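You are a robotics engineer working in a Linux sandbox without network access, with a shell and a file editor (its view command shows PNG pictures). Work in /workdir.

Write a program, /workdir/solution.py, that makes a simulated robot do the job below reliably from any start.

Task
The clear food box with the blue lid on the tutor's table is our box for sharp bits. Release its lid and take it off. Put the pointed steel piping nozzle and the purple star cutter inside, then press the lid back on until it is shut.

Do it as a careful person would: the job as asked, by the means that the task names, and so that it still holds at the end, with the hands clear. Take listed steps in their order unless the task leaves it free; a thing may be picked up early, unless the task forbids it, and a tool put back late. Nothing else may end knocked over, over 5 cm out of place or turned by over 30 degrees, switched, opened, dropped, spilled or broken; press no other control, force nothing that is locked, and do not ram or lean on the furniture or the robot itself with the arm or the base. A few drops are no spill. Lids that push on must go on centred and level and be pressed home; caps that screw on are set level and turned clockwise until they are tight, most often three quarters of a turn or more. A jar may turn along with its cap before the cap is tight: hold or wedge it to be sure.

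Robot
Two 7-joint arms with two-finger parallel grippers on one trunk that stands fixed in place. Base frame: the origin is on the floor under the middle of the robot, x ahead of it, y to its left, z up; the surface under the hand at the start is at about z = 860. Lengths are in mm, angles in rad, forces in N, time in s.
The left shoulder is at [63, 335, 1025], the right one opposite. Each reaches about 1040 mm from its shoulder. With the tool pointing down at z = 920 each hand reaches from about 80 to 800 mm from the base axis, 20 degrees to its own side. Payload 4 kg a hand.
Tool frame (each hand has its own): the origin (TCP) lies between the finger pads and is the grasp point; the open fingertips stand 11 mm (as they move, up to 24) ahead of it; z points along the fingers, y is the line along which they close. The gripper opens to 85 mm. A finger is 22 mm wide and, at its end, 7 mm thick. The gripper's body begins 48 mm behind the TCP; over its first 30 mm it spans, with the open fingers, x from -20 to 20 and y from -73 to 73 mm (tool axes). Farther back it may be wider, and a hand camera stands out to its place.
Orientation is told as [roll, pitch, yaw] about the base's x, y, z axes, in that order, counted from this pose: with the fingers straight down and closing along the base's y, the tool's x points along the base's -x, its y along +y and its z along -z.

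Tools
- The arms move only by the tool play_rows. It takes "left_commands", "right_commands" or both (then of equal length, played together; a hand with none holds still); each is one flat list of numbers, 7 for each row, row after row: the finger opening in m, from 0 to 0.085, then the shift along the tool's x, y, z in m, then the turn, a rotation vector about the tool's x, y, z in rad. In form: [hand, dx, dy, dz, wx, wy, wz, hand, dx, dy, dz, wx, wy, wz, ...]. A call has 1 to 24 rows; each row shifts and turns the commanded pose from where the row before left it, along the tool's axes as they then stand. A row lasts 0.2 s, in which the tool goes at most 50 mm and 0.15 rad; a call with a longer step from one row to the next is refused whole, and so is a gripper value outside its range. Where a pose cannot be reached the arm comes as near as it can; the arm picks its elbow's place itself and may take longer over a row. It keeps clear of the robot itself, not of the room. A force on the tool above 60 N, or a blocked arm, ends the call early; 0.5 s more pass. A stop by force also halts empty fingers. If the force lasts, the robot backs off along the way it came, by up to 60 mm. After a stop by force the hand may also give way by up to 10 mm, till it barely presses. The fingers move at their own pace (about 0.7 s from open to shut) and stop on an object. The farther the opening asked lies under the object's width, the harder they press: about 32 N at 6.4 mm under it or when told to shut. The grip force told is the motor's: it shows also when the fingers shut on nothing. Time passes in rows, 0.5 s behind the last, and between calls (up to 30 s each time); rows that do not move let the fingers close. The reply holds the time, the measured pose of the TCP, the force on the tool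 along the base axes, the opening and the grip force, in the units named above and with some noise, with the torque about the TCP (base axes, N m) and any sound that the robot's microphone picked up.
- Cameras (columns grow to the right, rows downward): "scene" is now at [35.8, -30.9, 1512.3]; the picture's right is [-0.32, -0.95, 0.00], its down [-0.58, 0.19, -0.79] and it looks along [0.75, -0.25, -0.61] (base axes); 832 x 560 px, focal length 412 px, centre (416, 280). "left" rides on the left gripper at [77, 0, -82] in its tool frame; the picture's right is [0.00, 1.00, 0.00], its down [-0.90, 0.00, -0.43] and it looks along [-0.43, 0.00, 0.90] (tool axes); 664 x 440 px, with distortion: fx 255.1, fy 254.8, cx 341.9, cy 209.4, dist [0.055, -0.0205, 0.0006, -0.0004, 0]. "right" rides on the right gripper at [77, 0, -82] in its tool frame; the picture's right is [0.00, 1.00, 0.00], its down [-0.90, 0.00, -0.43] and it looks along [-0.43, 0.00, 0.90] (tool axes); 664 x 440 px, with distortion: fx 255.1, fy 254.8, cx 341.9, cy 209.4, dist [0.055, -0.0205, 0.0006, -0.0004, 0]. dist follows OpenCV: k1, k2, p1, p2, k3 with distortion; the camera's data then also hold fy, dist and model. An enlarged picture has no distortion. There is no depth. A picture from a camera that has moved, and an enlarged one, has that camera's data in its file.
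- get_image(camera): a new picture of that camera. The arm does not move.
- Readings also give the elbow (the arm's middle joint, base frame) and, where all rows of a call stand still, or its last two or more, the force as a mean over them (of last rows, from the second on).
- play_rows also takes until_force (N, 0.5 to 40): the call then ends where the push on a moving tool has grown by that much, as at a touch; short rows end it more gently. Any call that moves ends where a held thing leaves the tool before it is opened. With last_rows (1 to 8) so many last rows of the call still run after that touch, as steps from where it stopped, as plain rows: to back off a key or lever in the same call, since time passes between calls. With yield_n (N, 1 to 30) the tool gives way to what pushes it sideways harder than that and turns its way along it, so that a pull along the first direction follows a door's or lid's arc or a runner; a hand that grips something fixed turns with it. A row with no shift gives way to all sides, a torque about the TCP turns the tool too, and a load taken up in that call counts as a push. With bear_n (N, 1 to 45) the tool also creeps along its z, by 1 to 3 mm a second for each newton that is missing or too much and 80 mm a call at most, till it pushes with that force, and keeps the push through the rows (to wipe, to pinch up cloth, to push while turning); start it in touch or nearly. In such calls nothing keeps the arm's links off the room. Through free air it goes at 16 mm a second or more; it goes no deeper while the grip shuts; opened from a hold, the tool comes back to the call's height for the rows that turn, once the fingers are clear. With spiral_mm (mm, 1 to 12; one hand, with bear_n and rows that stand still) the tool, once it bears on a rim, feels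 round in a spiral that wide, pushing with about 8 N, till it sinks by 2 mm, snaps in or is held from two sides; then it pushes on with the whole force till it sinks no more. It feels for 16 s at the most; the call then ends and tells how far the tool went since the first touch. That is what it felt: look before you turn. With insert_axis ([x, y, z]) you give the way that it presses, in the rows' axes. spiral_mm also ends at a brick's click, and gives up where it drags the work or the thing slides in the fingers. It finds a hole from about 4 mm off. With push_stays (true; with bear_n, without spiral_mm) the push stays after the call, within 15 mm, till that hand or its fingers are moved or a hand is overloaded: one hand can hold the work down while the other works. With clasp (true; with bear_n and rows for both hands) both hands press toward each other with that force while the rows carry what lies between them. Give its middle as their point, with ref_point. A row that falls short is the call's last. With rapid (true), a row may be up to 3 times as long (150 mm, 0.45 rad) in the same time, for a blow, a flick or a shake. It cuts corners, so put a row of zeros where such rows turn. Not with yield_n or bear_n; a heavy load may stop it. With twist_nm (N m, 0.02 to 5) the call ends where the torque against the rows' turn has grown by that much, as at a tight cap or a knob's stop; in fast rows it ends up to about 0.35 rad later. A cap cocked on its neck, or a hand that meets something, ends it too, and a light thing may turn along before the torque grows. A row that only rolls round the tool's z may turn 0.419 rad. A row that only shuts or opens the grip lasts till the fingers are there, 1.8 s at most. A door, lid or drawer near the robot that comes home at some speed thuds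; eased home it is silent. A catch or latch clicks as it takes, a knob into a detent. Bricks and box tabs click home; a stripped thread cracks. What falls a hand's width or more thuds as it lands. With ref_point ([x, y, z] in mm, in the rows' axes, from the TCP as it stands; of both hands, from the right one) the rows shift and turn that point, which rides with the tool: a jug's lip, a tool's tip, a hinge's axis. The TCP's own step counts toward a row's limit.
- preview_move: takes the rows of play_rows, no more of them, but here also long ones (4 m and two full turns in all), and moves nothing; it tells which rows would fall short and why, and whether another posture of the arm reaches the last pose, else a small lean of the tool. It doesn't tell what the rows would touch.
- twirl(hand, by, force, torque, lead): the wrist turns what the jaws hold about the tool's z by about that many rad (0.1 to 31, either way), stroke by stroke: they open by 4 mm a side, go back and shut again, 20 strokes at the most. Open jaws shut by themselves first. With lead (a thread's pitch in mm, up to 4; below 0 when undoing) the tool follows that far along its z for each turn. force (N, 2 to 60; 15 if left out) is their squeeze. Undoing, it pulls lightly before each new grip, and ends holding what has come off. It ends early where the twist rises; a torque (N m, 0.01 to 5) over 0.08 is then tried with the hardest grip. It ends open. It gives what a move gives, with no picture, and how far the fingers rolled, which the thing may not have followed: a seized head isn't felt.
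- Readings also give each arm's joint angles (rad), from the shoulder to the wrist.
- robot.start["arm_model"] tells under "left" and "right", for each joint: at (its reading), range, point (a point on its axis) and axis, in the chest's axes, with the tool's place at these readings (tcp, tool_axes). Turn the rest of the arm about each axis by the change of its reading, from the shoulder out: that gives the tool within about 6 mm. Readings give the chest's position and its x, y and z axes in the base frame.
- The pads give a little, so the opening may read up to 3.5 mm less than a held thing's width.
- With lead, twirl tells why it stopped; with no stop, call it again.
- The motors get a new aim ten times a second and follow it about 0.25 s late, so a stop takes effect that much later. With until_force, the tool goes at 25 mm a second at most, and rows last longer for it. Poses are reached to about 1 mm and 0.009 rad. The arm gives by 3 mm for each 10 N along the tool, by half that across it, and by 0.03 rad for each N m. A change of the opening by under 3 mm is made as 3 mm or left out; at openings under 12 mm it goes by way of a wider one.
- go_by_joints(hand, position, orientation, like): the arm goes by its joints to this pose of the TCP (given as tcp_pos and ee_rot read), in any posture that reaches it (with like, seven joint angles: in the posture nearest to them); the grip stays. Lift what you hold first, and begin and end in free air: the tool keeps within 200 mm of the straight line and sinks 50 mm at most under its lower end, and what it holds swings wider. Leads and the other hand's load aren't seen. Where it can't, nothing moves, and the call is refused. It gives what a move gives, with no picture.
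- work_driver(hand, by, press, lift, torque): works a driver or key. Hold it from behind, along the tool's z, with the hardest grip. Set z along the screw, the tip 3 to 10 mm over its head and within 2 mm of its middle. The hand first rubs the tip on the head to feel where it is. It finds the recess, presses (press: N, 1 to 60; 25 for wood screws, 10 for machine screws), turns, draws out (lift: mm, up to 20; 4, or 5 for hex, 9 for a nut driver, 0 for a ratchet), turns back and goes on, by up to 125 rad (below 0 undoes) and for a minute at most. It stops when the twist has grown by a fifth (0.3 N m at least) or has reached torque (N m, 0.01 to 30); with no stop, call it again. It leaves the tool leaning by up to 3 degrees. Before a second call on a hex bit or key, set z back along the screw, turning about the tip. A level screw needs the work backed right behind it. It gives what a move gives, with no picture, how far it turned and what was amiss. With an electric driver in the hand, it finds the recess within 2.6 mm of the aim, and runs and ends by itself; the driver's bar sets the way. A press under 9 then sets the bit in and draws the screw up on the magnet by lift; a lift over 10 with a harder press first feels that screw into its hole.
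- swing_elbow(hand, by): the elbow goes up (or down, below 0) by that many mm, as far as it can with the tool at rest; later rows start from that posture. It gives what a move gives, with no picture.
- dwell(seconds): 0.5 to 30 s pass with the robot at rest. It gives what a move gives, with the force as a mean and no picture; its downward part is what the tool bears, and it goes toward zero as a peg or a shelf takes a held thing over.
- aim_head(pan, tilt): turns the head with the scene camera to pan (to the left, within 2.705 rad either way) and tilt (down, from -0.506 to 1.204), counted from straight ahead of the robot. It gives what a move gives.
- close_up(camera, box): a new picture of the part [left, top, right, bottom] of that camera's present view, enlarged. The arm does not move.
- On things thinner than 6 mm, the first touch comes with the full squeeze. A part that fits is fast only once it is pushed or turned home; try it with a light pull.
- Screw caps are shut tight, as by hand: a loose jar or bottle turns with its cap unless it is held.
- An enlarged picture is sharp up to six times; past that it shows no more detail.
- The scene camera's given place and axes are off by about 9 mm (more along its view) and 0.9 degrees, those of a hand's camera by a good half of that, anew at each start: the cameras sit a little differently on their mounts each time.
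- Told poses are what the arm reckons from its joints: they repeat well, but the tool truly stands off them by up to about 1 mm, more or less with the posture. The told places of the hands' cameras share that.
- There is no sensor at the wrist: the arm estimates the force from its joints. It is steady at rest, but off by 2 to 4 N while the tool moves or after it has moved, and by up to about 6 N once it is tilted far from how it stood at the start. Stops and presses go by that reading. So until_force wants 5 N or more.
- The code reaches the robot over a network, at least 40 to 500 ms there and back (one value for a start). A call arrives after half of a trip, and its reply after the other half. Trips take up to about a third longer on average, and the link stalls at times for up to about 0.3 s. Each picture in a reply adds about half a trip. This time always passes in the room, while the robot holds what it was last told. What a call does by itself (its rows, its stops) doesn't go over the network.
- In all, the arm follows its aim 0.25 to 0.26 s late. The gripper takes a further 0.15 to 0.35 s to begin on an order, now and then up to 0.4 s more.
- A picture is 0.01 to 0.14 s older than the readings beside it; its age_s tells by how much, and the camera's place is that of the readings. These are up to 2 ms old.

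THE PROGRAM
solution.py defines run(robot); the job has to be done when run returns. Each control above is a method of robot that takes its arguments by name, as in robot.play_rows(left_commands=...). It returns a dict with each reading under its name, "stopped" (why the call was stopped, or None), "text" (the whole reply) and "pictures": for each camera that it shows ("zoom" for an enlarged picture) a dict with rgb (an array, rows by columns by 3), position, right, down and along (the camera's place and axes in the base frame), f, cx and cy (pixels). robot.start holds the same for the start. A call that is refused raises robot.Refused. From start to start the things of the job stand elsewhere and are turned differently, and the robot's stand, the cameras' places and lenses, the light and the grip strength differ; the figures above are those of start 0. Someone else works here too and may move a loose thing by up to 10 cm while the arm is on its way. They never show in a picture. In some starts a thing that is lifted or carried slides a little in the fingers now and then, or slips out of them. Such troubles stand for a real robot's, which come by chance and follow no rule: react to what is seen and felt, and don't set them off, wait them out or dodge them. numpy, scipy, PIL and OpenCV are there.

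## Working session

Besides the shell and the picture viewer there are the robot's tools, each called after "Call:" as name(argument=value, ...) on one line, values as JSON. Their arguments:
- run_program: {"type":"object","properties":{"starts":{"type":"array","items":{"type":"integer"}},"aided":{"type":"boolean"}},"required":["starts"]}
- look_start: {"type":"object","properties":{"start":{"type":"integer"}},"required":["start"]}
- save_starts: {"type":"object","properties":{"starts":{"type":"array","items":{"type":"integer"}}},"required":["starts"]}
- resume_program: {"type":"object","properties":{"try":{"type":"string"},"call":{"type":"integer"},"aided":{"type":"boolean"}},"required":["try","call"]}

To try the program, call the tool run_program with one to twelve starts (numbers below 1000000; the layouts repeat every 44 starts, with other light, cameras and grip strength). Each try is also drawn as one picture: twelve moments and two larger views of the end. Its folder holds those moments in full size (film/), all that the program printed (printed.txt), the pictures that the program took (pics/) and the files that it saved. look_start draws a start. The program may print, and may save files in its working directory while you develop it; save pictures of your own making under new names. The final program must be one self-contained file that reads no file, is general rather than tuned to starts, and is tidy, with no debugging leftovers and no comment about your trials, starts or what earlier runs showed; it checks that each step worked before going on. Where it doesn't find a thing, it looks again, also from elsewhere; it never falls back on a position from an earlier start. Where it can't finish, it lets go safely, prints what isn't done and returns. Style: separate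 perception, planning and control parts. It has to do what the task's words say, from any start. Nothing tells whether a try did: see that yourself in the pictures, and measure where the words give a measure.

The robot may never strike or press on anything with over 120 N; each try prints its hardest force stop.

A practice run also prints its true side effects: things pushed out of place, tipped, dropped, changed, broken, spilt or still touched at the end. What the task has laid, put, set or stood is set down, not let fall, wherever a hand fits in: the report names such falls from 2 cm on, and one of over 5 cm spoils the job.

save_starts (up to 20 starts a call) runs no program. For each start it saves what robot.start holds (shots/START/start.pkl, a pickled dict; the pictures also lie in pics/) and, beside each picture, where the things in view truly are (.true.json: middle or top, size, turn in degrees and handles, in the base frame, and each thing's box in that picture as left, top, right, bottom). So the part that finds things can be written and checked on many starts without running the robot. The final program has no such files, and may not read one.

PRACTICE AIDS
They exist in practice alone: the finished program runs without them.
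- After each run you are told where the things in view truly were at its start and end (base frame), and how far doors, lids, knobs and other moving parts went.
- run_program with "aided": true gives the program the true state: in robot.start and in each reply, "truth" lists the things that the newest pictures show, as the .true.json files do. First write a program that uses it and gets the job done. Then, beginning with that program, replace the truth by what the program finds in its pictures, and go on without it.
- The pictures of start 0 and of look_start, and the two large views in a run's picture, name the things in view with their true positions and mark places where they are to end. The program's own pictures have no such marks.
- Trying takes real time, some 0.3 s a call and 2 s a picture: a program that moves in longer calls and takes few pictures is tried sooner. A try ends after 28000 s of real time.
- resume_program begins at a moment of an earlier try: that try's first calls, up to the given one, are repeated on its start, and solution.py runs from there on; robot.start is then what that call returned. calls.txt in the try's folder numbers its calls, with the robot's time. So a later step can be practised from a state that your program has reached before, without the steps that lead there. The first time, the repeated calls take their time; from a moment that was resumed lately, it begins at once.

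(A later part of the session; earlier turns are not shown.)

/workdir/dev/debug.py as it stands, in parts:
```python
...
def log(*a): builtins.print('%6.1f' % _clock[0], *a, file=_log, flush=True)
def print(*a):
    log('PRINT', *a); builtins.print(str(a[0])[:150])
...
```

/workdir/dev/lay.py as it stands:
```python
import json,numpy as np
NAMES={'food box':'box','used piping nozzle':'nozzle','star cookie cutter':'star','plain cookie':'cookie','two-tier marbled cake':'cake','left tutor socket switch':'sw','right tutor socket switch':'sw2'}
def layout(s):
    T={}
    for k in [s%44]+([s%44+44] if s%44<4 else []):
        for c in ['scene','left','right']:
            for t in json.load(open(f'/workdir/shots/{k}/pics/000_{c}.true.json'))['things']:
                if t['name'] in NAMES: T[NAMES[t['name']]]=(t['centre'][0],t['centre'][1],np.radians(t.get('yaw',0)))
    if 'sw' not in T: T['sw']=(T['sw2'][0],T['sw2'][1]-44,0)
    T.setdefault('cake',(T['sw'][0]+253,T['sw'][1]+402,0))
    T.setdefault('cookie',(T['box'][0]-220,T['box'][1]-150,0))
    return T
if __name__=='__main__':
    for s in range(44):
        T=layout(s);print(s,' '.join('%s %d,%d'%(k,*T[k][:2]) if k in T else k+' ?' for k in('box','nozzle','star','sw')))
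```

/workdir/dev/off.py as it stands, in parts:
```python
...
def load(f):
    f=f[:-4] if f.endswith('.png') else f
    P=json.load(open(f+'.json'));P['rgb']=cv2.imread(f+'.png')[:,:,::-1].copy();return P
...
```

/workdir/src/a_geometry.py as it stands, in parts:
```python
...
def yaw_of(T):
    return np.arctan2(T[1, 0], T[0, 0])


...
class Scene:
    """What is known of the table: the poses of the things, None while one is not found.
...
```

```bash
cd /workdir; cat > lg <<'EOF'
#!/bin/bash
grep -v 'go_b\|fit ' /workdir/runs/$1/log.txt | sed 's/ M \[[^]]*\]//' | cut -c1-${2:-170}
EOF
chmod +x lg; ./lg 037_start34 | awk '/put_lid_on/{f=1} f' | head -170
```

```text
 259.8 >> put_lid_on #146
 265.2    #147 play l 1  [358.4, 579.3, 1221.3] [0.0, 0.139, -2.443] F [0.8, 0.1, -0.3] gap 85.3  
 270.8  -  plan left cost 0.2 None [0.62, 0.54, -0.0, 1.33, 0.3, 0.95, -0.75] [0.62, 0.54, -0.0, 1.32, 0.3, 0.95, -0.76]
 270.8  =  box left (645.3 32.8 860.0 y88.9 t0.0)  truth ([647.0, 32.0, 890.0], 89.0, 0, 271)
 270.8 >> take_lid #151
 274.1    #152 play l 1  [606.5, 30.0, 1012.5] [0.0, 0.421, -3.138] F [1.0, 1.4, 0.6] gap 29.1  
 279.4  -  plan left cost 2.2 (645.3 32.8 913.0 y-91.1 t0.0) [0.88, 0.92, -0.5, 1.35, 1.56, 1.2, -0.47] [0.9, 0.92, -0.46, 1.36, 1.54, 1.17, -0.47]
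 279.4  =  lid left (685.7 -178.1 870.0 y-89.9 t0.0)  truth ([687.0, -179.0, 878.0], 90.0, 0, 279)
 282.4    #157 play l 6  [614.1, -177.1, 895.3] [-0.974, 0.0, 1.579] F [1.5, -0.6, -1.0] gap 29.1  
 283.3    #158 play l 1  [612.9, -178.3, 894.8] [-0.975, 0.0, 1.569] F [1.6, -0.7, 0.2] gap 29.1  
 284.7    #159 play l 3  [613.4, -178.9, 891.2] [-0.967, 0.002, 1.571] F [2.5, 0.1, 1.2] gap 28.9  
 288.1    #160 play l 14  [632.4, -178.9, 891.2] [-0.972, 0.002, 1.579] F [-1.4, 1.0, 3.5] gap 29.1  
 289.4    #161 play l 1  [633.4, -178.7, 889.5] [-0.972, 0.0, 1.579] F [1.6, 0.3, -0.2] gap 20.3  
 290.8    #162 play l 3  [633.5, -178.4, 902.5] [-0.972, 0.002, 1.579] F [1.4, 1.0, -1.4] gap 20.3  
 290.8 >> hook_lid left #162
 290.8  =  in hand [-2.2  0.4 -1.   0.8  1.2  0.8] (692.2 -175.8 882.7 y-88.7 t1.4) ([691.0, -179.0, 893.0], 90.0, 0, 291)
 293.1    #164 play l 5  [633.7, -178.8, 965.3] [-0.972, 0.002, 1.579] F [0.6, 1.5, -0.5] gap 20.3  
 296.7    #165 play l 15  [575.1, 33.6, 960.8] [-1.229, 0.017, 1.527] F [2.2, 0.8, 0.3] gap 20.0  
 296.7  =  in hand [  2.1  -6.3  -4.5 -11.9  -1.   -0.9] (632.0 31.0 950.5 y-92.4 t3.7) ([632.0, 30.0, 959.0], 87.0, 4, 297)
 298.7    #167 play l 5  [577.2, 33.8, 947.9] [-1.44, 0.003, 1.55] F [2.4, -0.9, -1.1] gap 20.0  ['the left wrist leant on something, up to 9 N']
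 299.6    #168 play l 1  [577.2, 32.3, 945.7] [-1.433, 0.003, 1.545] F [1.7, 0.9, 0.2] gap 20.0  ['the left wrist leant on something, up to 31 N', 'hardest press of base,
 301.6    #169 play l 14 {'until_force': 5.0} [578.2, 32.8, 950.2] [-1.449, 0.016, 1.548] F [1.5, 1.7, 0.1] gap 20.0 STOP stopped in row 7 (left hand): the arm was blocke
 304.0    #170 play l 17 {'until_force': 5.0} [579.3, 32.3, 954.0] [-1.463, 0.03, 1.546] F [2.6, 1.6, -1.0] gap 20.0 STOP stopped in row 9 (left hand): the arm was blocke
 306.5    #171 play l 20 {'until_force': 5.0} [579.4, 33.3, 955.1] [-1.466, 0.032, 1.55] F [1.3, 1.0, 0.2] gap 20.0 STOP stopped in row 10 (left hand): the arm was blocke
 307.6    #172 play l 2  [580.5, 33.4, 965.0] [-1.466, 0.032, 1.551] F [1.9, 0.3, -2.0] gap 20.0  ['hardest press of base, trunk or arm so far: 69 N', 'stops so far: 3']
 309.2    #173 play l 5  [578.0, 33.3, 948.6] [-1.442, 0.002, 1.555] F [0.8, 0.3, -1.6] gap 20.0  ['the left wrist leant on something, up to 17 N', 'hardest press of base
 310.1    #174 play l 1  [577.5, 30.4, 946.4] [-1.435, 0.007, 1.545] F [2.8, 0.9, -1.5] gap 20.0  ['the left wrist leant on something, up to 34 N', 'hardest press of base
 312.0    #175 play l 15 {'until_force': 5.0} [578.4, 29.1, 951.2] [-1.452, 0.017, 1.543] F [2.3, 1.4, -0.5] gap 20.0 STOP stopped in row 7 (left hand): the arm was block
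 314.8    #176 play l 18 {'until_force': 5.0} [579.3, 27.8, 955.6] [-1.468, 0.035, 1.541] F [3.1, 1.8, 0.5] gap 20.0 STOP stopped in row 10 (left hand): the arm was block
 317.7    #177 play l 21 {'until_force': 5.0} [580.5, 29.6, 957.0] [-1.471, 0.037, 1.546] F [2.5, 2.7, 0.0] gap 20.0 STOP stopped in row 11 (left hand): the arm was block
 320.5    #178 play l 22 {'until_force': 5.0} [581.2, 29.3, 958.9] [-1.479, 0.044, 1.548] F [1.4, 1.6, -0.8] gap 20.0 STOP stopped in row 11 (left hand): the arm was bloc
 323.8    #179 play l 23 {'until_force': 5.0} [581.2, 30.5, 972.7] [-1.484, 0.046, 1.553] F [2.4, 2.1, 0.7] gap 20.0 STOP stopped in row 9 (left hand): the arm was blocke
 328.5    #180 play l 24 {'until_force': 5.0} [579.3, 30.9, 956.9] [-1.471, 0.033, 1.553] F [0.8, 0.4, 0.2] gap 20.0 STOP stopped in row 21 (left hand): the arm was block
 331.2    #181 play l 22 {'until_force': 5.0} [580.1, 30.9, 957.2] [-1.473, 0.037, 1.555] F [1.6, 1.4, -0.2] gap 20.0 STOP stopped in row 10 (left hand): the arm was bloc
 332.2    #182 play l 2  [580.1, 31.2, 967.3] [-1.473, 0.037, 1.555] F [2.5, 1.2, -0.7] gap 20.0  ['the left wrist leant on something, up to 5 N', 'hardest press of base,
 333.9    #183 play l 5  [577.7, 35.1, 947.8] [-1.44, 0.004, 1.546] F [3.5, 1.5, -0.1] gap 20.0  ['the left wrist leant on something, up to 15 N', 'hardest press of base,
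 334.8    #184 play l 1  [577.8, 37.2, 948.2] [-1.441, 0.007, 1.553] F [1.9, -0.7, -0.8] gap 20.0  ['the left wrist leant on something, up to 32 N', 'hardest press of bas
 336.6    #185 play l 16 {'until_force': 5.0} [577.9, 36.5, 951.0] [-1.452, 0.018, 1.552] F [3.9, -0.2, -2.5] gap 20.0 STOP stopped in row 6 (left hand): the arm was bloc
 339.1    #186 play l 18 {'until_force': 5.0} [578.2, 34.8, 954.6] [-1.464, 0.028, 1.548] F [3.0, 1.6, -0.6] gap 20.0 STOP stopped in row 10 (left hand): the arm was bloc
 341.6    #187 play l 20 {'until_force': 5.0} [578.8, 33.6, 956.3] [-1.472, 0.04, 1.545] F [2.7, 1.2, -0.8] gap 20.0 STOP stopped in row 10 (left hand): the arm was block
 344.3    #188 play l 21 {'until_force': 5.0} [579.9, 34.3, 958.5] [-1.478, 0.045, 1.548] F [1.5, 1.2, -0.7] gap 20.0 STOP stopped in row 11 (left hand): the arm was bloc
 347.4    #189 play l 23 {'until_force': 5.0} [581.1, 33.2, 959.7] [-1.482, 0.049, 1.545] F [2.5, 1.0, 0.3] gap 20.0 STOP stopped in row 13 (left hand): the arm was block
 350.4    #190 play l 24 {'until_force': 5.0} [581.8, 35.1, 960.5] [-1.485, 0.051, 1.55] F [2.9, 0.2, -0.3] gap 20.0 STOP stopped in row 12 (left hand): the arm was block
 353.3    #191 play l 24 {'until_force': 5.0} [581.7, 35.0, 961.2] [-1.487, 0.051, 1.55] F [2.3, 0.5, 0.0] gap 20.0 STOP stopped in row 12 (left hand): the arm was blocke
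 354.4    #192 play l 2  [582.6, 34.6, 971.1] [-1.487, 0.051, 1.55] F [2.2, 1.6, -1.2] gap 20.0  ['hardest press of base, trunk or arm so far: 71 N', 'stops so far: 17']
 354.4 >> lay_lid_down left #192
 354.4  =  in hand [-0.4  0.8 -0.6  0.   0.2  0.5] (641.3 34.0 975.4 y-90.5 t18.6) ([639.0, 33.0, 983.0], 89.0, 18, 354)
 354.4 PRINT Trouble: there is no free route for the lid.
 354.4 >> let_go #193
 356.6    #194 play l 24 {'until_force': 5.0} [582.2, 34.2, 966.6] [-1.506, 0.068, 1.548] F [5.9, 1.1, 0.2] gap 20.0 STOP stopped in row 6 (left hand): the arm was blocke
 358.0    #195 play l 24 {'until_force': 5.0} [582.3, 34.2, 970.6] [-1.518, 0.082, 1.548] F [1.9, 1.5, 0.1] gap 20.0 STOP stopped in row 4 (left hand): the arm was blocke
 359.3    #196 play l 24 {'until_force': 5.0} [582.2, 33.7, 975.3] [-1.534, 0.096, 1.546] F [2.0, 2.8, 0.1] gap 20.0 STOP stopped in row 4 (left hand): the arm was blocke
 360.6    #197 play l 24 {'until_force': 5.0} [583.1, 33.3, 978.6] [-1.546, 0.11, 1.545] F [3.0, 1.1, -0.7] gap 20.0 STOP stopped in row 4 (left hand): the arm was blocke
 362.0    #198 play l 24 {'until_force': 5.0} [583.4, 33.0, 982.3] [-1.557, 0.121, 1.543] F [2.1, 0.7, -1.7] gap 20.0 STOP stopped in row 4 (left hand): the arm was block
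 363.4    #199 play l 24 {'until_force': 5.0} [582.8, 32.6, 986.6] [-1.572, 0.136, 1.539] F [2.6, 0.2, -2.3] gap 20.0 STOP stopped in row 4 (left hand): the arm was block
 364.7    #200 play l 24 {'until_force': 5.0} [583.6, 32.7, 989.8] [-1.585, 0.145, 1.539] F [1.0, 1.3, -1.9] gap 20.0 STOP stopped in row 4 (left hand): the arm was block
 366.1    #201 play l 24 {'until_force': 5.0} [583.0, 32.5, 993.8] [-1.599, 0.161, 1.536] F [2.7, 1.7, -1.7] gap 20.0 STOP stopped in row 4 (left hand): the arm was block
 367.5    #202 play l 24 {'until_force': 5.0} [584.0, 32.8, 996.5] [-1.607, 0.169, 1.536] F [1.2, 1.3, 0.3] gap 20.0 STOP stopped in row 4 (left hand): the arm was blocke
 369.7    #203 play l 24 {'until_force': 5.0} [584.1, 32.6, 1011.7] [-1.62, 0.18, 1.534] F [0.7, 1.4, 0.1] gap 20.0 STOP stopped in row 4 (left hand): the arm was blocked
 371.7    #204 play l 24 {'until_force': 5.0} [583.5, 33.0, 1000.7] [-1.623, 0.181, 1.534] F [3.0, 1.4, 0.0] gap 20.0 STOP stopped in row 7 (left hand): the arm was block
 373.2    #205 play l 24 {'until_force': 5.0} [584.7, 33.3, 1003.5] [-1.632, 0.192, 1.534] F [1.3, 2.3, -0.6] gap 20.0 STOP stopped in row 5 (left hand): the arm was bloc
 374.6    #206 play l 24 {'until_force': 5.0} [583.8, 33.8, 1007.2] [-1.646, 0.202, 1.531] F [3.4, -1.2, -1.5] gap 20.0 STOP stopped in row 4 (left hand): the arm was blo
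 376.1    #207 play l 24 {'until_force': 5.0} [584.7, 34.7, 1009.9] [-1.654, 0.207, 1.532] F [1.2, 0.5, -0.7] gap 20.0 STOP stopped in row 5 (left hand): the arm was bloc
 377.5    #208 play l 24 {'until_force': 5.0} [585.2, 36.1, 1012.6] [-1.665, 0.216, 1.532] F [1.6, 0.1, -0.9] gap 20.0 STOP stopped in row 4 (left hand): the arm was bloc
 378.9    #209 play l 24 {'until_force': 5.0} [585.0, 36.5, 1014.2] [-1.669, 0.223, 1.534] F [2.9, 0.7, -0.8] gap 20.0 STOP stopped in row 4 (left hand): the arm was bloc
 380.1    #210 play l 1  [584.7, 36.5, 1014.7] [-1.67, 0.225, 1.534] F [2.5, 0.9, 0.1] gap 28.3  ['the left wrist leant on something, up to 6 N', 'hardest press of base, 
 388.5 >> survey #212
 388.5  =  lid scene (667.2 55.6 915.6 y-81.4 t3.6)  truth ([662.0, 56.0, 928.0], 97.0, 176, 380)
 388.5 >> press_lid #214
 391.5    #215 play l 1  [357.9, 579.1, 1221.8] [-0.002, 0.143, -2.444] F [1.5, 0.2, -1.6] gap 85.3  ['hardest press of base, trunk or arm so far: 94 N', 'stops so far: 3
 395.8  -  plan left cost 0.6 None [0.3, 0.65, 0.0, 0.95, -0.21, 1.32, 0.78] [0.28, 0.66, -0.02, 0.94, -0.19, 1.33, 0.77]
 395.8  =  lid left (660.1 57.6 922.0 y-82.6 t3.8)  truth ([662.0, 56.0, 928.0], 97.0, 176, 396)
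 395.8 >> park_lid #219
 395.8 >> take_lid #219
 404.8    #222 play r 1  [358.1, -579.2, 1221.5] [0.0, 0.138, 2.447] F [-0.1, 1.3, 0.0] gap 28.9  ['hardest press of base, trunk or arm so far: 94 N', 'stops so far: 33']
 411.1  -  plan right cost 1.6 (750.4 208.0 870.0 y-82.6 t0.0) [0.64, 0.51, -0.5, 1.87, 1.55, 0.9, -0.45] [0.66, 0.51, -0.48, 1.87, 1.55, 0.89, -0.46]
 411.1  =  lid right (662.8 53.6 920.8 y-82.7 t4.4)  truth ([662.0, 56.0, 928.0], 97.0, 176, 411)
 414.0    #227 play r 6  [587.3, 43.9, 947.1] [0.895, -0.026, -1.445] F [1.0, 1.8, 2.3] gap 28.9  ['hardest press of base, trunk or arm so far: 94 N', 'stops so far: 33']
 414.0  =  lid right (767.7 50.8 896.8 y-75.7 t20.6)  truth ([662.0, 56.0, 928.0], 97.0, 176, 414)
 416.3    #230 play r 3  [524.4, 41.2, 993.5] [0.908, -0.023, -1.438] F [1.0, 1.5, 1.7] gap 28.9  ['hardest press of base, trunk or arm so far: 94 N', 'stops so far: 33']
 416.3 PRINT Trouble: no hand has a free route.
 416.3 >> let_go #230
 422.5 >> survey #232
 422.5  =  lid scene (667.4 55.6 915.5 y-81.4 t3.6)  truth ([662.0, 56.0, 928.0], 97.0, 176, 416)
 422.5 >> press_lid #234
 429.0  -  plan left cost 0.6 None [0.29, 0.66, 0.0, 0.95, -0.21, 1.32, 0.78] [0.28, 0.65, -0.03, 0.96, -0.19, 1.31, 0.78]
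 429.0  =  lid left (660.2 57.5 921.8 y-82.6 t3.9)  truth ([662.0, 56.0, 928.0], 97.0, 176, 429)
 429.0 >> park_lid #238
 429.0 >> take_lid #238
 442.8  -  plan right cost 1.6 (750.4 208.0 870.0 y-82.6 t0.0) [0.64, 0.51, -0.5, 1.87, 1.55, 0.9, -0.45] [0.64, 0.52, -0.5, 1.87, 1.55, 0.9, -0.45]
 442.8  =  lid right (662.4 53.6 921.4 y-82.2 t4.4)  truth ([662.0, 56.0, 928.0], 97.0, 176, 443)
 445.6    #245 play r 6  [586.7, 43.6, 947.7] [0.896, -0.016, -1.431] F [2.6, 3.2, 0.3] gap 28.9  ['hardest press of base, trunk or arm so far: 94 N', 'stops so far: 33']
 445.6  =  lid right (764.8 54.3 896.8 y-77.1 t21.5)  truth ([662.0, 56.0, 928.0], 97.0, 176, 446)
 447.9    #248 play r 3  [524.6, 42.0, 994.4] [0.906, -0.025, -1.442] F [0.6, 2.9, 1.4] gap 28.9  ['hardest press of base, trunk or arm so far: 94 N', 'stops so far: 33']
 447.9 PRINT Trouble: no hand has a free route.
 447.9 >> let_go #248
 454.1 >> survey #250
 454.1  =  lid scene (667.2 55.6 915.6 y-81.5 t3.6)  truth ([662.0, 56.0, 928.0], 97.0, 176, 448)
 454.1 >> press_lid #252
 460.6  -  plan left cost 0.6 None [0.3, 0.65, -0.0, 0.95, -0.21, 1.32, 0.78] [0.29, 0.66, -0.02, 0.95, -0.2, 1.32, 0.77]
 460.6  =  lid left (660.1 57.6 922.0 y-82.6 t3.8)  truth ([662.0, 56.0, 928.0], 97.0, 176, 461)
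 460.6 >> park_lid #256
 460.6 >> take_lid #256
 474.4  -  plan right cost 1.6 (750.4 208.0 870.0 y-82.6 t0.0) [0.64, 0.51, -0.5, 1.87, 1.55, 0.9, -0.45] [0.65, 0.51, -0.49, 1.87, 1.54, 0.89, -0.44]
 474.4  =  lid right (662.6 53.5 921.1 y-82.5 t4.4)  truth ([662.0, 56.0, 928.0], 97.0, 176, 474)
 477.2    #263 play r 6  [586.8, 44.1, 947.6] [0.902, -0.022, -1.442] F [1.1, 2.3, 1.5] gap 28.9  ['hardest press of base, trunk or arm so far: 94 N', 'stops so far: 33']
 477.2  =  lid right (766.1 53.0 896.8 y-76.7 t21.3)  truth ([662.0, 56.0, 928.0], 97.0, 176, 477)
 479.5    #266 play r 3  [525.5, 42.2, 994.1] [0.906, -0.028, -1.44] F [0.8, 2.1, 1.0] gap 28.9  ['hardest press of base, trunk or arm so far: 94 N', 'stops so far: 33']
 479.5 PRINT Trouble: no hand has a free route.
 479.5 >> let_go #266
 485.8 >> survey #268
 485.8  =  lid scene (667.4 55.5 915.4 y-81.5 t3.6)  truth ([662.0, 56.0, 928.0], 97.0, 176, 480)
 485.8 >> press_lid #270
 491.5  -  plan left cost 0.6 None [0.3, 0.66, 0.0, 0.95, -0.21, 1.32, 0.78] [0.29, 0.66, -0.02, 0.94, -0.19, 1.32, 0.77]
 491.5  =  lid left (660.1 57.3 922.0 y-82.6 t3.8)  truth ([662.0, 56.0, 928.0], 97.0, 176, 492)
 493.5    #275 play l 1  [651.1, 84.6, 1052.9] [0.002, 0.302, 2.096] F [-0.3, 0.7, -0.1] gap 85.3  ['hardest press of base, trunk or arm so far: 94 N', 'stops so far: 33'
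 494.6  -  plan left cost 0.5 None [0.3, 0.63, -0.0, 0.97, -0.21, 1.32, 0.78] [0.28, 0.64, -0.03, 0.97, -0.19, 1.32, 0.77]
 494.6  =  lid left (659.9 57.4 922.1 y-82.6 t3.5)  truth ([662.0, 56.0, 928.0], 97.0, 176, 495)
 494.6 >> park_lid #278
 494.6 >> take_lid #278
 507.6  -  plan right cost 1.6 (750.4 208.0 870.0 y-82.6 t0.0) [0.65, 0.51, -0.5, 1.88, 1.56, 0.9, -0.46] [0.64, 0.52, -0.5, 1.87, 1.56, 0.9, -0.46]
 507.6  =  lid right (662.6 53.6 921.0 y-82.4 t4.4)  truth ([662.0, 56.0, 928.0], 97.0, 176, 508)
 510.5    #285 play r 6  [586.8, 43.5, 947.2] [0.902, -0.024, -1.436] F [2.2, 2.1, 1.8] gap 28.9  ['hardest press of base, trunk or arm so far: 94 N', 'stops so far: 33']
 510.5  =  lid right (768.1 51.6 896.5 y-74.8 t20.6)  truth ([662.0, 56.0, 928.0], 97.0, 176, 510)
 512.8    #288 play r 3  [524.1, 41.4, 994.0] [0.915, -0.025, -1.441] F [1.9, 2.1, 1.4] gap 28.9  ['hardest press of base, trunk or arm so far: 94 N', 'stops so far: 33']
 512.8 PRINT Trouble: no hand has a free route.
 512.8 >> let_go #288
 519.2 >> survey #290
 519.2  =  lid scene (667.2 55.6 915.7 y-81.5 t3.7)  truth ([662.0, 56.0, 928.0], 97.0, 176, 513)
 519.2 >> press_lid #292
 525.5  -  plan left cost 0.6 None [0.3, 0.65, 0.0, 0.95, -0.21, 1.32, 0.78] [0.28, 0.66, -0.02, 0.94, -0.2, 1.32, 0.78]
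 525.5  =  lid left (660.0 57.6 921.7 y-82.6 t3.9)  truth ([662.0, 56.0, 928.0], 97.0, 176, 526)
 525.5 >> park_lid #296
 525.5 >> take_lid #296
 539.1  -  plan right cost 1.6 (750.4 208.0 870.0 y-82.6 t0.0) [0.64, 0.51, -0.5, 1.87, 1.54, 0.9, -0.44] [0.65, 0.52, -0.5, 1.86, 1.54, 0.9, -0.44]
 539.1  =  lid right (662.2 53.7 921.3 y-82.4 t4.4)  truth ([662.0, 56.0, 928.0], 97.0, 176, 539)
 542.1    #303 play r 6  [586.3, 44.2, 948.6] [0.895, -0.021, -1.433] F [-0.1, 1.9, 1.5] gap 28.9  ['hardest press of base, trunk or arm so far: 94 N', 'stops so far: 33'
 542.1  =  lid right (754.1 24.8 904.1 y-32.8 t19.8)  truth ([662.0, 56.0, 928.0], 97.0, 176, 542)
 544.3    #306 play r 3  [524.1, 41.8, 993.4] [0.913, -0.023, -1.44] F [1.9, 2.3, 2.4] gap 28.9  ['hardest press of base, trunk or arm so far: 94 N', 'stops so far: 33']
 544.3 PRINT Trouble: no hand has a free route.
 544.3 >> let_go #306
 550.7 >> survey #308
 550.7  =  lid scene (667.4 55.6 915.5 y-81.5 t3.6)  truth ([662.0, 56.0, 928.0], 97.0, 176, 544)
 550.7 >> press_lid #310
 557.0  -  plan left cost 0.6 None [0.29, 0.66, -0.0, 0.95, -0.21, 1.32, 0.78] [0.29, 0.65, -0.02, 0.95, -0.2, 1.32, 0.78]
 557.0  =  lid left (660.1 57.4 921.7 y-82.6 t3.8)  truth ([662.0, 56.0, 928.0], 97.0, 176, 557)
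 557.0 >> park_lid #314
 557.0 >> take_lid #314
 570.7  -  plan right cost 1.6 (750.4 208.0 870.0 y-82.6 t0.0) [0.64, 0.51, -0.5, 1.87, 1.55, 0.9, -0.45] [0.66, 0.51, -0.48, 1.87, 1.54, 0.88, -0.45]
 570.7  =  lid right (661.9 53.7 921.2 y-82.2 t4.5)  truth ([662.0, 56.0, 928.0], 97.0, 176, 571)
 573.6    #321 play r 6  [586.8, 43.2, 948.3] [0.897, -0.026, -1.44] F [1.1, 2.2, 3.2] gap 28.9  ['hardest press of base, trunk or arm so far: 94 N', 'stops so far: 33']
 573.6  =  lid right (766.9 50.6 896.7 y-75.9 t20.7)  truth ([662.0, 56.0, 928.0], 97.0, 176, 574)
 575.9    #324 play r 3  [524.2, 42.0, 993.2] [0.911, -0.023, -1.44] F [1.9, 1.4, 0.5] gap 28.9  ['hardest press of base, trunk or arm so far: 94 N', 'stops so far: 33']
 575.9 PRINT Trouble: no hand has a free route.
 575.9 >> let_go #324
 582.1 >> survey #326
 582.1  =  lid scene (667.4 55.6 915.5 y-81.5 t3.6)  truth ([662.0, 56.0, 928.0], 97.0, 176, 576)
 582.1 >> press_lid #328
 588.6  -  plan left cost 0.6 None [0.29, 0.66, 0.0, 0.95, -0.21, 1.32, 0.78] [0.28, 0.65, -0.02, 0.96, -0.2, 1.31, 0.78]
 588.6  =  lid left (659.9 57.6 922.1 y-82.6 t3.9)  truth ([662.0, 56.0, 928.0], 97.0, 176, 589)
 590.4    #333 play l 1  [650.9, 83.7, 1053.8] [-0.006, 0.297, 2.1] F [1.3, -0.2, 1.6] gap 85.3  ['hardest press of base, trunk or arm so far: 94 N', 'stops so far: 33']
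 591.7  -  plan left cost 0.5 None [0.3, 0.63, 0.0, 0.97, -0.21, 1.32, 0.78] [0.28, 0.63, -0.02, 0.97, -0.2, 1.32, 0.78]
 591.7  =  lid left (660.1 57.4 921.8 y-82.6 t3.3)  truth ([662.0, 56.0, 928.0], 97.0, 176, 592)
 591.7 >> park_lid #336
 591.7 >> take_lid #336
 606.4  -  plan right cost 1.6 (750.4 208.0 870.0 y-82.6 t0.0) [0.65, 0.52, -0.5, 1.88, 1.57, 0.9, -0.48] [0.65, 0.52, -0.48, 1.88, 1.57, 0.9, -0.48]
 606.4  =  lid right (662.1 53.7 921.1 y-82.5 t4.5)  truth ([662.0, 56.0, 928.0], 97.0, 176, 606)
 609.3    #343 play r 6  [585.4, 44.9, 947.7] [0.892, -0.026, -1.435] F [-0.1, 1.4, 2.3] gap 28.9  ['hardest press of base, trunk or arm so far: 94 N', 'stops so far: 33'
 609.3  =  lid right (765.7 53.5 896.6 y-76.0 t21.2)  truth ([662.0, 56.0, 928.0], 97.0, 176, 609)
 611.8    #346 play r 3  [524.3, 42.0, 992.1] [0.921, -0.024, -1.445] F [1.4, 3.2, 1.0] gap 28.9  ['hardest press of base, trunk or arm so far: 94 N', 'stops so far: 33']
```

View /workdir/runs/037_start34/film.png

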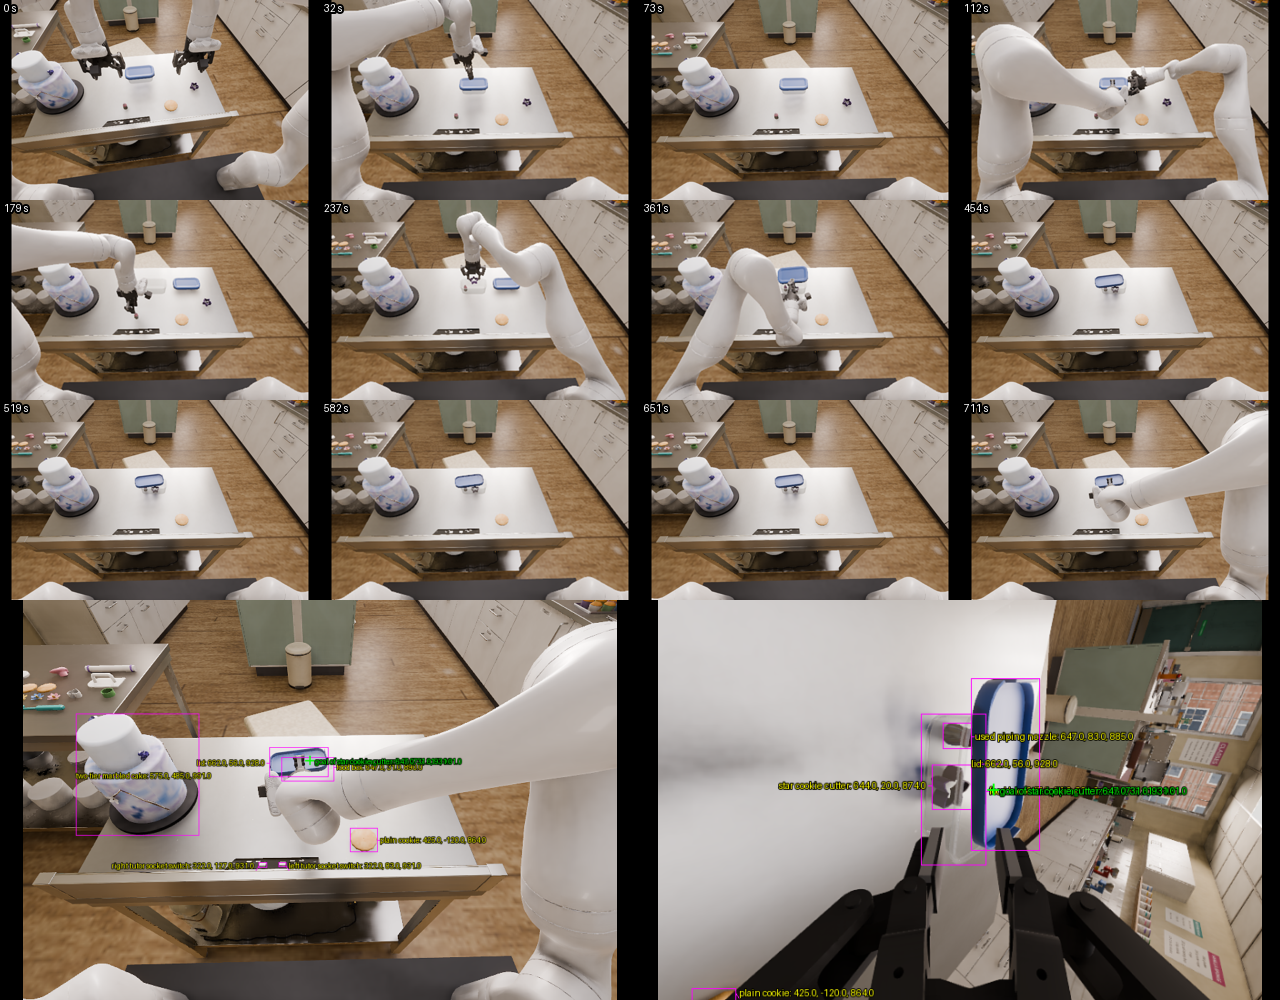

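```bash
cd /workdir; ./lg 037_start36 | awk '/open_box/{f=1} f' | head -70; echo ======; ./lg 037_start43 | awk '/open_box/{f=1} f' | head -50
```

```text
  67.5 >> open_box #41
  76.4  -  plan right cost 0.7 (762.9 31.1 860.0 y89.9 t0.0) [-0.08, 1.24, -0.0, 0.56, -1.12, 1.54, 1.81] [-0.09, 1.24, -0.05, 0.56, -1.07, 1.52, 1.8]
  76.4  =  lid right (761.5 31.7 911.0 y89.8 t0.0)  truth ([762.0, 30.0, 919.0], 90.0, 0, 76)
  78.6    #45 play r 4  [761.5, -88.0, 911.0] [0.009, 1.121, -1.564] F [2.6, 2.9, 1.4] gap 85.0  
  78.6  =  lid right (761.3 31.8 911.0 y89.8 t0.0)  truth ([762.0, 30.0, 919.0], 90.0, 0, 79)
  80.1    #48 play r 1  [761.0, -86.3, 909.1] [0.009, 1.121, -1.564] F [2.8, 2.5, 2.2] gap 85.0  
  80.9    #49 play r 1  [761.0, -88.0, 910.6] [-0.012, 1.12, -1.585] F [2.3, 3.0, 1.4] gap 85.0  
  84.2    #50 play r 14  [760.7, -28.6, 881.8] [0.0, 1.12, -1.576] F [2.6, 3.3, 0.3] gap 85.0  
  85.9    #51 play r 1  [760.7, -28.9, 882.2] [0.002, 1.12, -1.576] F [2.7, 3.4, 0.3] gap 77.3  
  87.5    #52 play l 1  [358.0, 579.5, 1221.2] [0.0, 0.145, -2.44] F [-0.8, 0.2, -0.3] gap 40.2  
  94.0  -  plan left cost 0.5 None [0.74, 0.56, 0.0, 1.83, 1.68, 0.59, -0.61] [0.73, 0.56, -0.02, 1.83, 1.7, 0.61, -0.62]
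  94.0  =  lid left (761.9 30.2 911.0 y89.5 t0.0)  truth ([761.0, 31.0, 919.0], 90.0, 0, 94)
  96.0    #57 play l 3  [667.0, 31.1, 954.5] [-0.965, 0.0, 1.56] F [0.0, 0.3, 0.4] gap 40.2  
  96.7    #58 play l 1  [665.8, 31.3, 955.9] [-0.974, -0.002, 1.559] F [-0.3, 0.3, -0.1] gap 40.2  
  99.3    #59 play l 10  [704.5, 31.7, 929.6] [-0.974, -0.001, 1.56] F [2.2, 0.3, 1.3] gap 40.2  
 100.8    #60 play l 1  [703.9, 30.8, 929.6] [-0.969, 0.003, 1.566] F [1.4, 0.5, 0.8] gap 20.3  
 101.8    #61 play l 2  [703.9, 30.7, 930.8] [-0.969, 0.002, 1.566] F [1.8, -0.1, -1.1] gap 20.3  
 102.8    #62 play l 2  [704.1, 30.7, 935.1] [-0.97, 0.004, 1.564] F [0.0, -0.1, -1.8] gap 20.3  ['heard: pop']
 103.9    #63 play r 1  [760.7, -29.1, 882.4] [-0.005, 1.12, -1.585] F [3.3, 2.4, 0.0] gap 85.0  
 105.8    #64 play l 6  [700.7, 30.8, 930.5] [-1.243, -0.002, 1.562] F [1.4, 0.1, 0.7] gap 20.3  
 106.8    #65 play l 2  [690.9, 31.1, 930.5] [-1.241, -0.002, 1.571] F [1.0, 0.2, 1.5] gap 20.3  
 108.6    #66 play r 1  [760.8, -29.4, 882.7] [-0.005, 1.12, -1.585] F [3.2, 2.4, 0.1] gap 77.3  
 110.4    #67 play l 6 {'until_force': 10.0} [691.1, 30.6, 959.5] [-1.239, 0.007, 1.562] F [0.6, -0.4, 0.0] gap 20.3  
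 111.5    #68 play r 1  [760.9, -28.3, 882.5] [-0.007, 1.12, -1.585] F [3.3, 2.5, 0.0] gap 85.0  
 114.9    #69 play r 14  [760.4, -88.5, 911.4] [0.011, 1.12, -1.565] F [4.6, 3.4, 0.6] gap 85.0  
 116.3    #70 play r 4  [760.4, -105.3, 954.1] [0.01, 1.119, -1.566] F [2.7, 3.8, -0.7] gap 85.0  
 122.3 >> lay_lid_down left #71
 122.3  =  in hand [-0.2  0.8  0.4  0.1  0.4 -0.1] (753.3 30.3 957.3 y-90.5 t15.6) ([750.0, 31.0, 965.0], 90.0, 15, 122)
 123.6    #73 play l 1  [691.4, 30.8, 952.1] [-1.241, 0.007, 1.562] F [0.1, -0.6, 0.6] gap 20.3  
 126.5    #74 play l 11  [539.8, 44.1, 962.5] [-0.967, 0.0, 1.916] F [0.4, -0.5, 1.6] gap 20.3  
 129.7    #75 play l 13 {'until_force': 8.0} [539.7, 45.5, 901.2] [-0.97, 0.007, 1.909] F [0.3, 1.2, -0.3] gap 20.3  
 132.3    #76 play l 10 {'until_force': 5.0} [540.3, 44.4, 888.3] [-0.974, 0.003, 1.918] F [-1.3, -0.4, 1.4] gap 20.3  
 133.2    #77 play l 2  [542.5, 45.4, 891.1] [-0.97, 0.01, 1.918] F [-1.7, -0.1, 1.8] gap 28.7  
 135.2    #78 play l 7  [524.0, 38.1, 892.2] [-0.97, 0.01, 1.918] F [-0.5, 0.5, 0.4] gap 29.0  
 136.8    #79 play l 5  [465.3, 18.1, 934.5] [-0.97, 0.012, 1.918] F [-0.5, 0.0, -1.0] gap 29.0  
 142.7 >> survey #81
 142.7  =  lid scene (594.4 66.3 870.0 y-70.1 t0.0)  truth ([595.0, 65.0, 878.0], 110.0, 0, 137)
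 142.7  =  box scene (761.9 30.2 860.0 y89.5 t0.0)  truth ([763.0, 33.0, 890.0], 89.0, 0, 143)
 142.7  =  nozzle scene (494.3 336.1 860.0 y0.0 t0.0)  truth ([493.0, 332.0, 881.0], -79.0, 0, 143)
 142.7  =  star scene (592.6 -348.0 860.0 y-1.1 t0.0)  truth ([594.0, -349.0, 870.0], -73.0, 0, 143)
 142.7 >> put_in nozzle #87
 142.7 >> set_aside nozzle #87
 142.7 PRINT Trouble: no hand has a free route.
 142.7 >> let_go #87
 142.7 >> survey #87
 142.7  =  lid scene (594.4 66.3 870.0 y-70.0 t0.0)  truth ([595.0, 65.0, 878.0], 110.0, 0, 137)
 142.7  =  box scene (761.9 30.2 860.0 y89.5 t0.0)  truth ([763.0, 33.0, 890.0], 89.0, 0, 143)
 142.7  =  nozzle scene (494.3 336.1 860.0 y0.0 t0.0)  truth ([493.0, 332.0, 881.0], -79.0, 0, 143)
 142.7  =  star scene (592.6 -348.0 860.0 y-1.1 t0.0)  truth ([594.0, -349.0, 870.0], -73.0, 0, 143)
 142.7 >> put_in nozzle #93
 142.7 >> set_aside nozzle #93
 142.7 PRINT Trouble: no hand has a free route.
 142.7 >> let_go #93
 142.7 >> survey #93
 142.7  =  lid scene (594.4 66.3 870.0 y-70.0 t0.0)  truth ([595.0, 65.0, 878.0], 110.0, 0, 137)
 142.7  =  box scene (761.9 30.2 860.0 y89.5 t0.0)  truth ([763.0, 33.0, 890.0], 89.0, 0, 143)
 142.7  =  nozzle scene (494.3 336.1 860.0 y0.0 t0.0)  truth ([493.0, 332.0, 881.0], -79.0, 0, 143)
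 142.7  =  star scene (592.6 -348.0 860.0 y-1.1 t0.0)  truth ([594.0, -349.0, 870.0], -73.0, 0, 143)
 142.7 >> put_in nozzle #99
 142.7 >> set_aside nozzle #99
 142.7 PRINT Trouble: no hand has a free route.
 142.7 >> let_go #99
 142.7 >> survey #99
 142.7  =  lid scene (594.4 66.3 870.0 y-70.0 t0.0)  truth ([595.0, 65.0, 878.0], 110.0, 0, 137)
 142.7  =  box scene (761.9 30.2 860.0 y89.5 t0.0)  truth ([763.0, 33.0, 890.0], 89.0, 0, 143)
 142.7  =  nozzle scene (494.3 336.1 860.0 y0.0 t0.0)  truth ([493.0, 332.0, 881.0], -79.0, 0, 143)
 142.7  =  star scene (592.6 -348.0 860.0 y-1.1 t0.0)  truth ([594.0, -349.0, 870.0], -73.0, 0, 143)
 142.7 >> put_in nozzle #105
 142.7 >> set_aside nozzle #105
 142.7 PRINT Trouble: no hand has a free route.
======
  75.3 >> open_box #41
  84.9  -  plan right cost 2.7 (829.8 -72.7 860.0 y78.9 t0.0) [-0.2, 1.23, 0.0, 0.52, -1.06, 1.49, 1.72] [-0.2, 1.22, -0.01, 0.52, -1.04, 1.48, 1.72]
  84.9  =  lid right (819.9 -70.9 911.0 y89.7 t0.0)  truth ([818.0, -70.0, 919.0], 90.0, 0, 85)
  87.5    #45 play r 4  [806.0, -186.4, 915.7] [-0.012, 1.051, -1.789] F [1.3, 0.8, 1.9] gap 85.3  
  87.5  =  lid right (820.0 -70.9 911.0 y89.6 t0.0)  truth ([818.0, -70.0, 919.0], 90.0, 0, 88)
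  89.6    #48 play r 1  [805.0, -186.2, 915.7] [0.005, 1.051, -1.773] F [3.4, 0.4, 0.9] gap 85.3  
  90.5    #49 play r 1  [805.0, -186.4, 914.8] [0.005, 1.051, -1.775] F [3.3, 0.8, 0.6] gap 85.3  
  94.1    #50 play r 14  [816.9, -129.9, 882.0] [0.003, 1.051, -1.775] F [2.2, 0.6, -0.5] gap 85.3  
  95.9    #51 play r 1  [817.0, -130.4, 882.2] [-0.012, 1.051, -1.79] F [2.6, 1.5, -0.6] gap 74.1  
  97.5    #52 play l 1  [358.2, 579.5, 1221.6] [0.002, 0.141, -2.442] F [-0.2, -1.5, 0.8] gap 40.0  
 104.2  -  plan left cost 0.7 None [0.54, 0.83, -0.5, 1.39, 1.62, 0.92, -0.27] [0.55, 0.83, -0.48, 1.4, 1.61, 0.91, -0.27]
 104.2  =  lid left (815.8 -66.4 911.0 y95.0 t0.0)  truth ([819.0, -65.0, 919.0], 95.0, 0, 104)
 106.8    #57 play l 3  [721.5, -74.0, 954.7] [-0.97, 0.0, 1.66] F [0.7, -0.9, 1.5] gap 40.0  
 107.7    #58 play l 1  [720.2, -75.2, 955.9] [-0.97, 0.0, 1.658] F [1.1, -0.7, 1.2] gap 40.0  
 110.5    #59 play l 10  [758.2, -71.0, 929.7] [-0.969, -0.002, 1.66] F [1.2, -0.4, 1.1] gap 40.0  
 112.2    #60 play l 1  [755.4, -74.2, 937.2] [-0.977, 0.002, 1.653] F [-5.3, 0.6, 8.7] gap 0.0  
 112.2 PRINT Trouble: the left fingers shut to 0 mm instead of 21.
 112.2 >> let_go #60
 113.6    #61 play l 13  [740.8, -73.9, 940.8] [-0.969, 0.0, 1.658] F [-0.2, -1.3, 1.3] gap 0.0 STOP stopped in row 5 (left hand): the held thing left the tool; the comma
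 113.6 PRINT Trouble while letting go: the left hand lost what it held.
 114.9    #62 play r 24 {'until_force': 5.0} [817.1, -130.1, 881.7] [-0.012, 1.052, -1.791] F [1.0, 0.4, -0.2] gap 73.6 STOP stopped in row 3 (right hand): the force on t
 116.2    #63 play r 24 {'until_force': 5.0} [817.2, -130.2, 881.7] [-0.014, 1.051, -1.793] F [1.4, 0.0, 0.4] gap 73.3 STOP stopped in row 3 (right hand): the force on th
 117.5    #64 play r 1  [817.1, -130.2, 881.6] [-0.014, 1.051, -1.793] F [1.4, 0.2, -0.3] gap 82.4  
 121.1    #65 play r 14  [805.5, -185.7, 914.3] [-0.012, 1.051, -1.79] F [1.5, 2.4, 0.2] gap 82.4  
 122.2    #66 play r 2  [805.0, -185.1, 944.2] [-0.014, 1.049, -1.792] F [1.2, 0.7, 0.5] gap 82.4  
 134.7 >> survey #69
 134.7  =  lid scene (821.2 -66.3 911.0 y95.0 t0.0)  truth ([820.0, -64.0, 919.0], 95.0, 0, 129)
 134.7  =  nozzle scene (793.2 90.2 860.0 y0.0 t0.0)  truth ([790.0, 92.0, 881.0], 83.0, 0, 135)
 134.7  =  star scene (825.4 -269.4 860.0 y11.5 t0.0)  truth ([821.0, -268.0, 870.0], -132.0, 0, 135)
 134.7 >> open_box #73
 134.7 >> make_room #73
 134.7 PRINT Trouble: the hands cannot get at the box.
 134.7 >> let_go #73
 134.7 >> survey #73
 134.7  =  lid scene (821.2 -66.3 911.0 y95.0 t0.0)  truth ([820.0, -64.0, 919.0], 95.0, 0, 129)
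 134.7  =  nozzle scene (793.2 90.2 860.0 y0.0 t0.0)  truth ([790.0, 92.0, 881.0], 83.0, 0, 135)
 134.7  =  star scene (825.4 -269.4 860.0 y11.5 t0.0)  truth ([821.0, -268.0, 870.0], -132.0, 0, 135)
 134.7 >> open_box #77
 134.7 >> make_room #77
 134.7 PRINT Trouble: the hands cannot get at the box.
 134.7 >> let_go #77
 134.7 >> survey #77
 134.7  =  lid scene (821.2 -66.3 911.0 y95.0 t0.0)  truth ([820.0, -64.0, 919.0], 95.0, 0, 129)
 134.7  =  nozzle scene (793.2 90.2 860.0 y0.0 t0.0)  truth ([790.0, 92.0, 881.0], 83.0, 0, 135)
 134.7  =  star scene (825.4 -269.4 860.0 y11.6 t0.0)  truth ([821.0, -268.0, 870.0], -132.0, 0, 135)
 134.7 >> open_box #81
 134.7 >> make_room #81
 134.7 PRINT Trouble: the hands cannot get at the box.
 134.7 >> let_go #81
 134.7 >> survey #81
```

```bash
cd /workdir; cat dev/off.py; cat py; cat > /tmp/t36.py <<'EOF'
from off import *
import pickle
m = pickle.load(open('/workdir/runs/037_start36/meta.pkl','rb'))
sc = Scene(**m[-1]['scene'])
for k,v in vars(sc).items():
    if isinstance(v,np.ndarray): print(k, v[:3,3].round(1), np.degrees(yaw_of(v)).round(1))
cakes = {tuple(x['scene']['cake'][:2,3].round()) for x in m if x['scene']['cake'] is not None}
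print(cakes)
EOF
./py /tmp/t36.py; ls shots | wc -l
```

```text
import sys,json,glob,pickle,time
sys.path.insert(0,'/workdir/dev')
for _f in sorted(glob.glob('/workdir/src/[a-z]_*.py')): exec(compile(open(_f).read(),_f,'exec'))
from lay import layout
np.set_printoptions(suppress=True,precision=2,linewidth=170)
def load(f):
    f=f[:-4] if f.endswith('.png') else f
    P=json.load(open(f+'.json'));P['rgb']=cv2.imread(f+'.png')[:,:,::-1].copy();return P
def true_scene(s):
    T=layout(s);u=lambda n,z=0: upright(T[n][0],T[n][1],860+z,T[n][2])
    return Scene(table=upright(T['sw'][0]+253,T['sw'][1]+17,860),box=u('box'),lid=u('box',51),nozzle=u('nozzle'),star=u('star'),cookie=u('cookie'),cake=u('cake'))
def start_of(f): return int(f.split('_start')[1].split('/')[0].split('_')[0])
def save(name,im):
    cv2.imwrite(name,np.clip(im,0,255)[...,::-1].astype('u1') if im.ndim==3 else np.clip(im,0,255).astype('u1'))
def overlay(s,shape,scale=1):
    im=np.clip(s.view.rgb,0,255).astype('u1');im=cv2.resize(im,None,fx=scale,fy=scale)
    pts,_=outline_samples(s.view,shape,s.pose,2.0,LID_FLAPS if shape is LID_SHAPE else ())
    for p in s.view.project(apply(s.pose,pts)): cv2.circle(im,tuple(((p+.5)*scale).round().astype(int)),1,(255,0,0),-1)
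    for p in s.pixels: cv2.circle(im,tuple(((p+.5)*scale).round().astype(int)),1,(0,255,0),-1)
    return im
def mount(*v): return nudge(np.array(v)/[1,1,1,1000,1000,1000])
#!/bin/bash
PYTHONPATH=/workdir/dev:$PYTHONPATH exec python "$@"
table [525.7  99.9 860. ] -0.0
box [761.9  30.2 860. ] 89.5
lid [594.4  66.3 870. ] -70.1
nozzle [494.2 335.9 860. ] 0.0
star [ 592.6 -348.   860. ] -1.1
cookie [ 533.7 -120.1  860. ] -0.0
cake [513.7 480.9 860. ] -0.0
{(np.float64(547.0), np.float64(483.0)), (np.float64(514.0), np.float64(481.0))}
48
```

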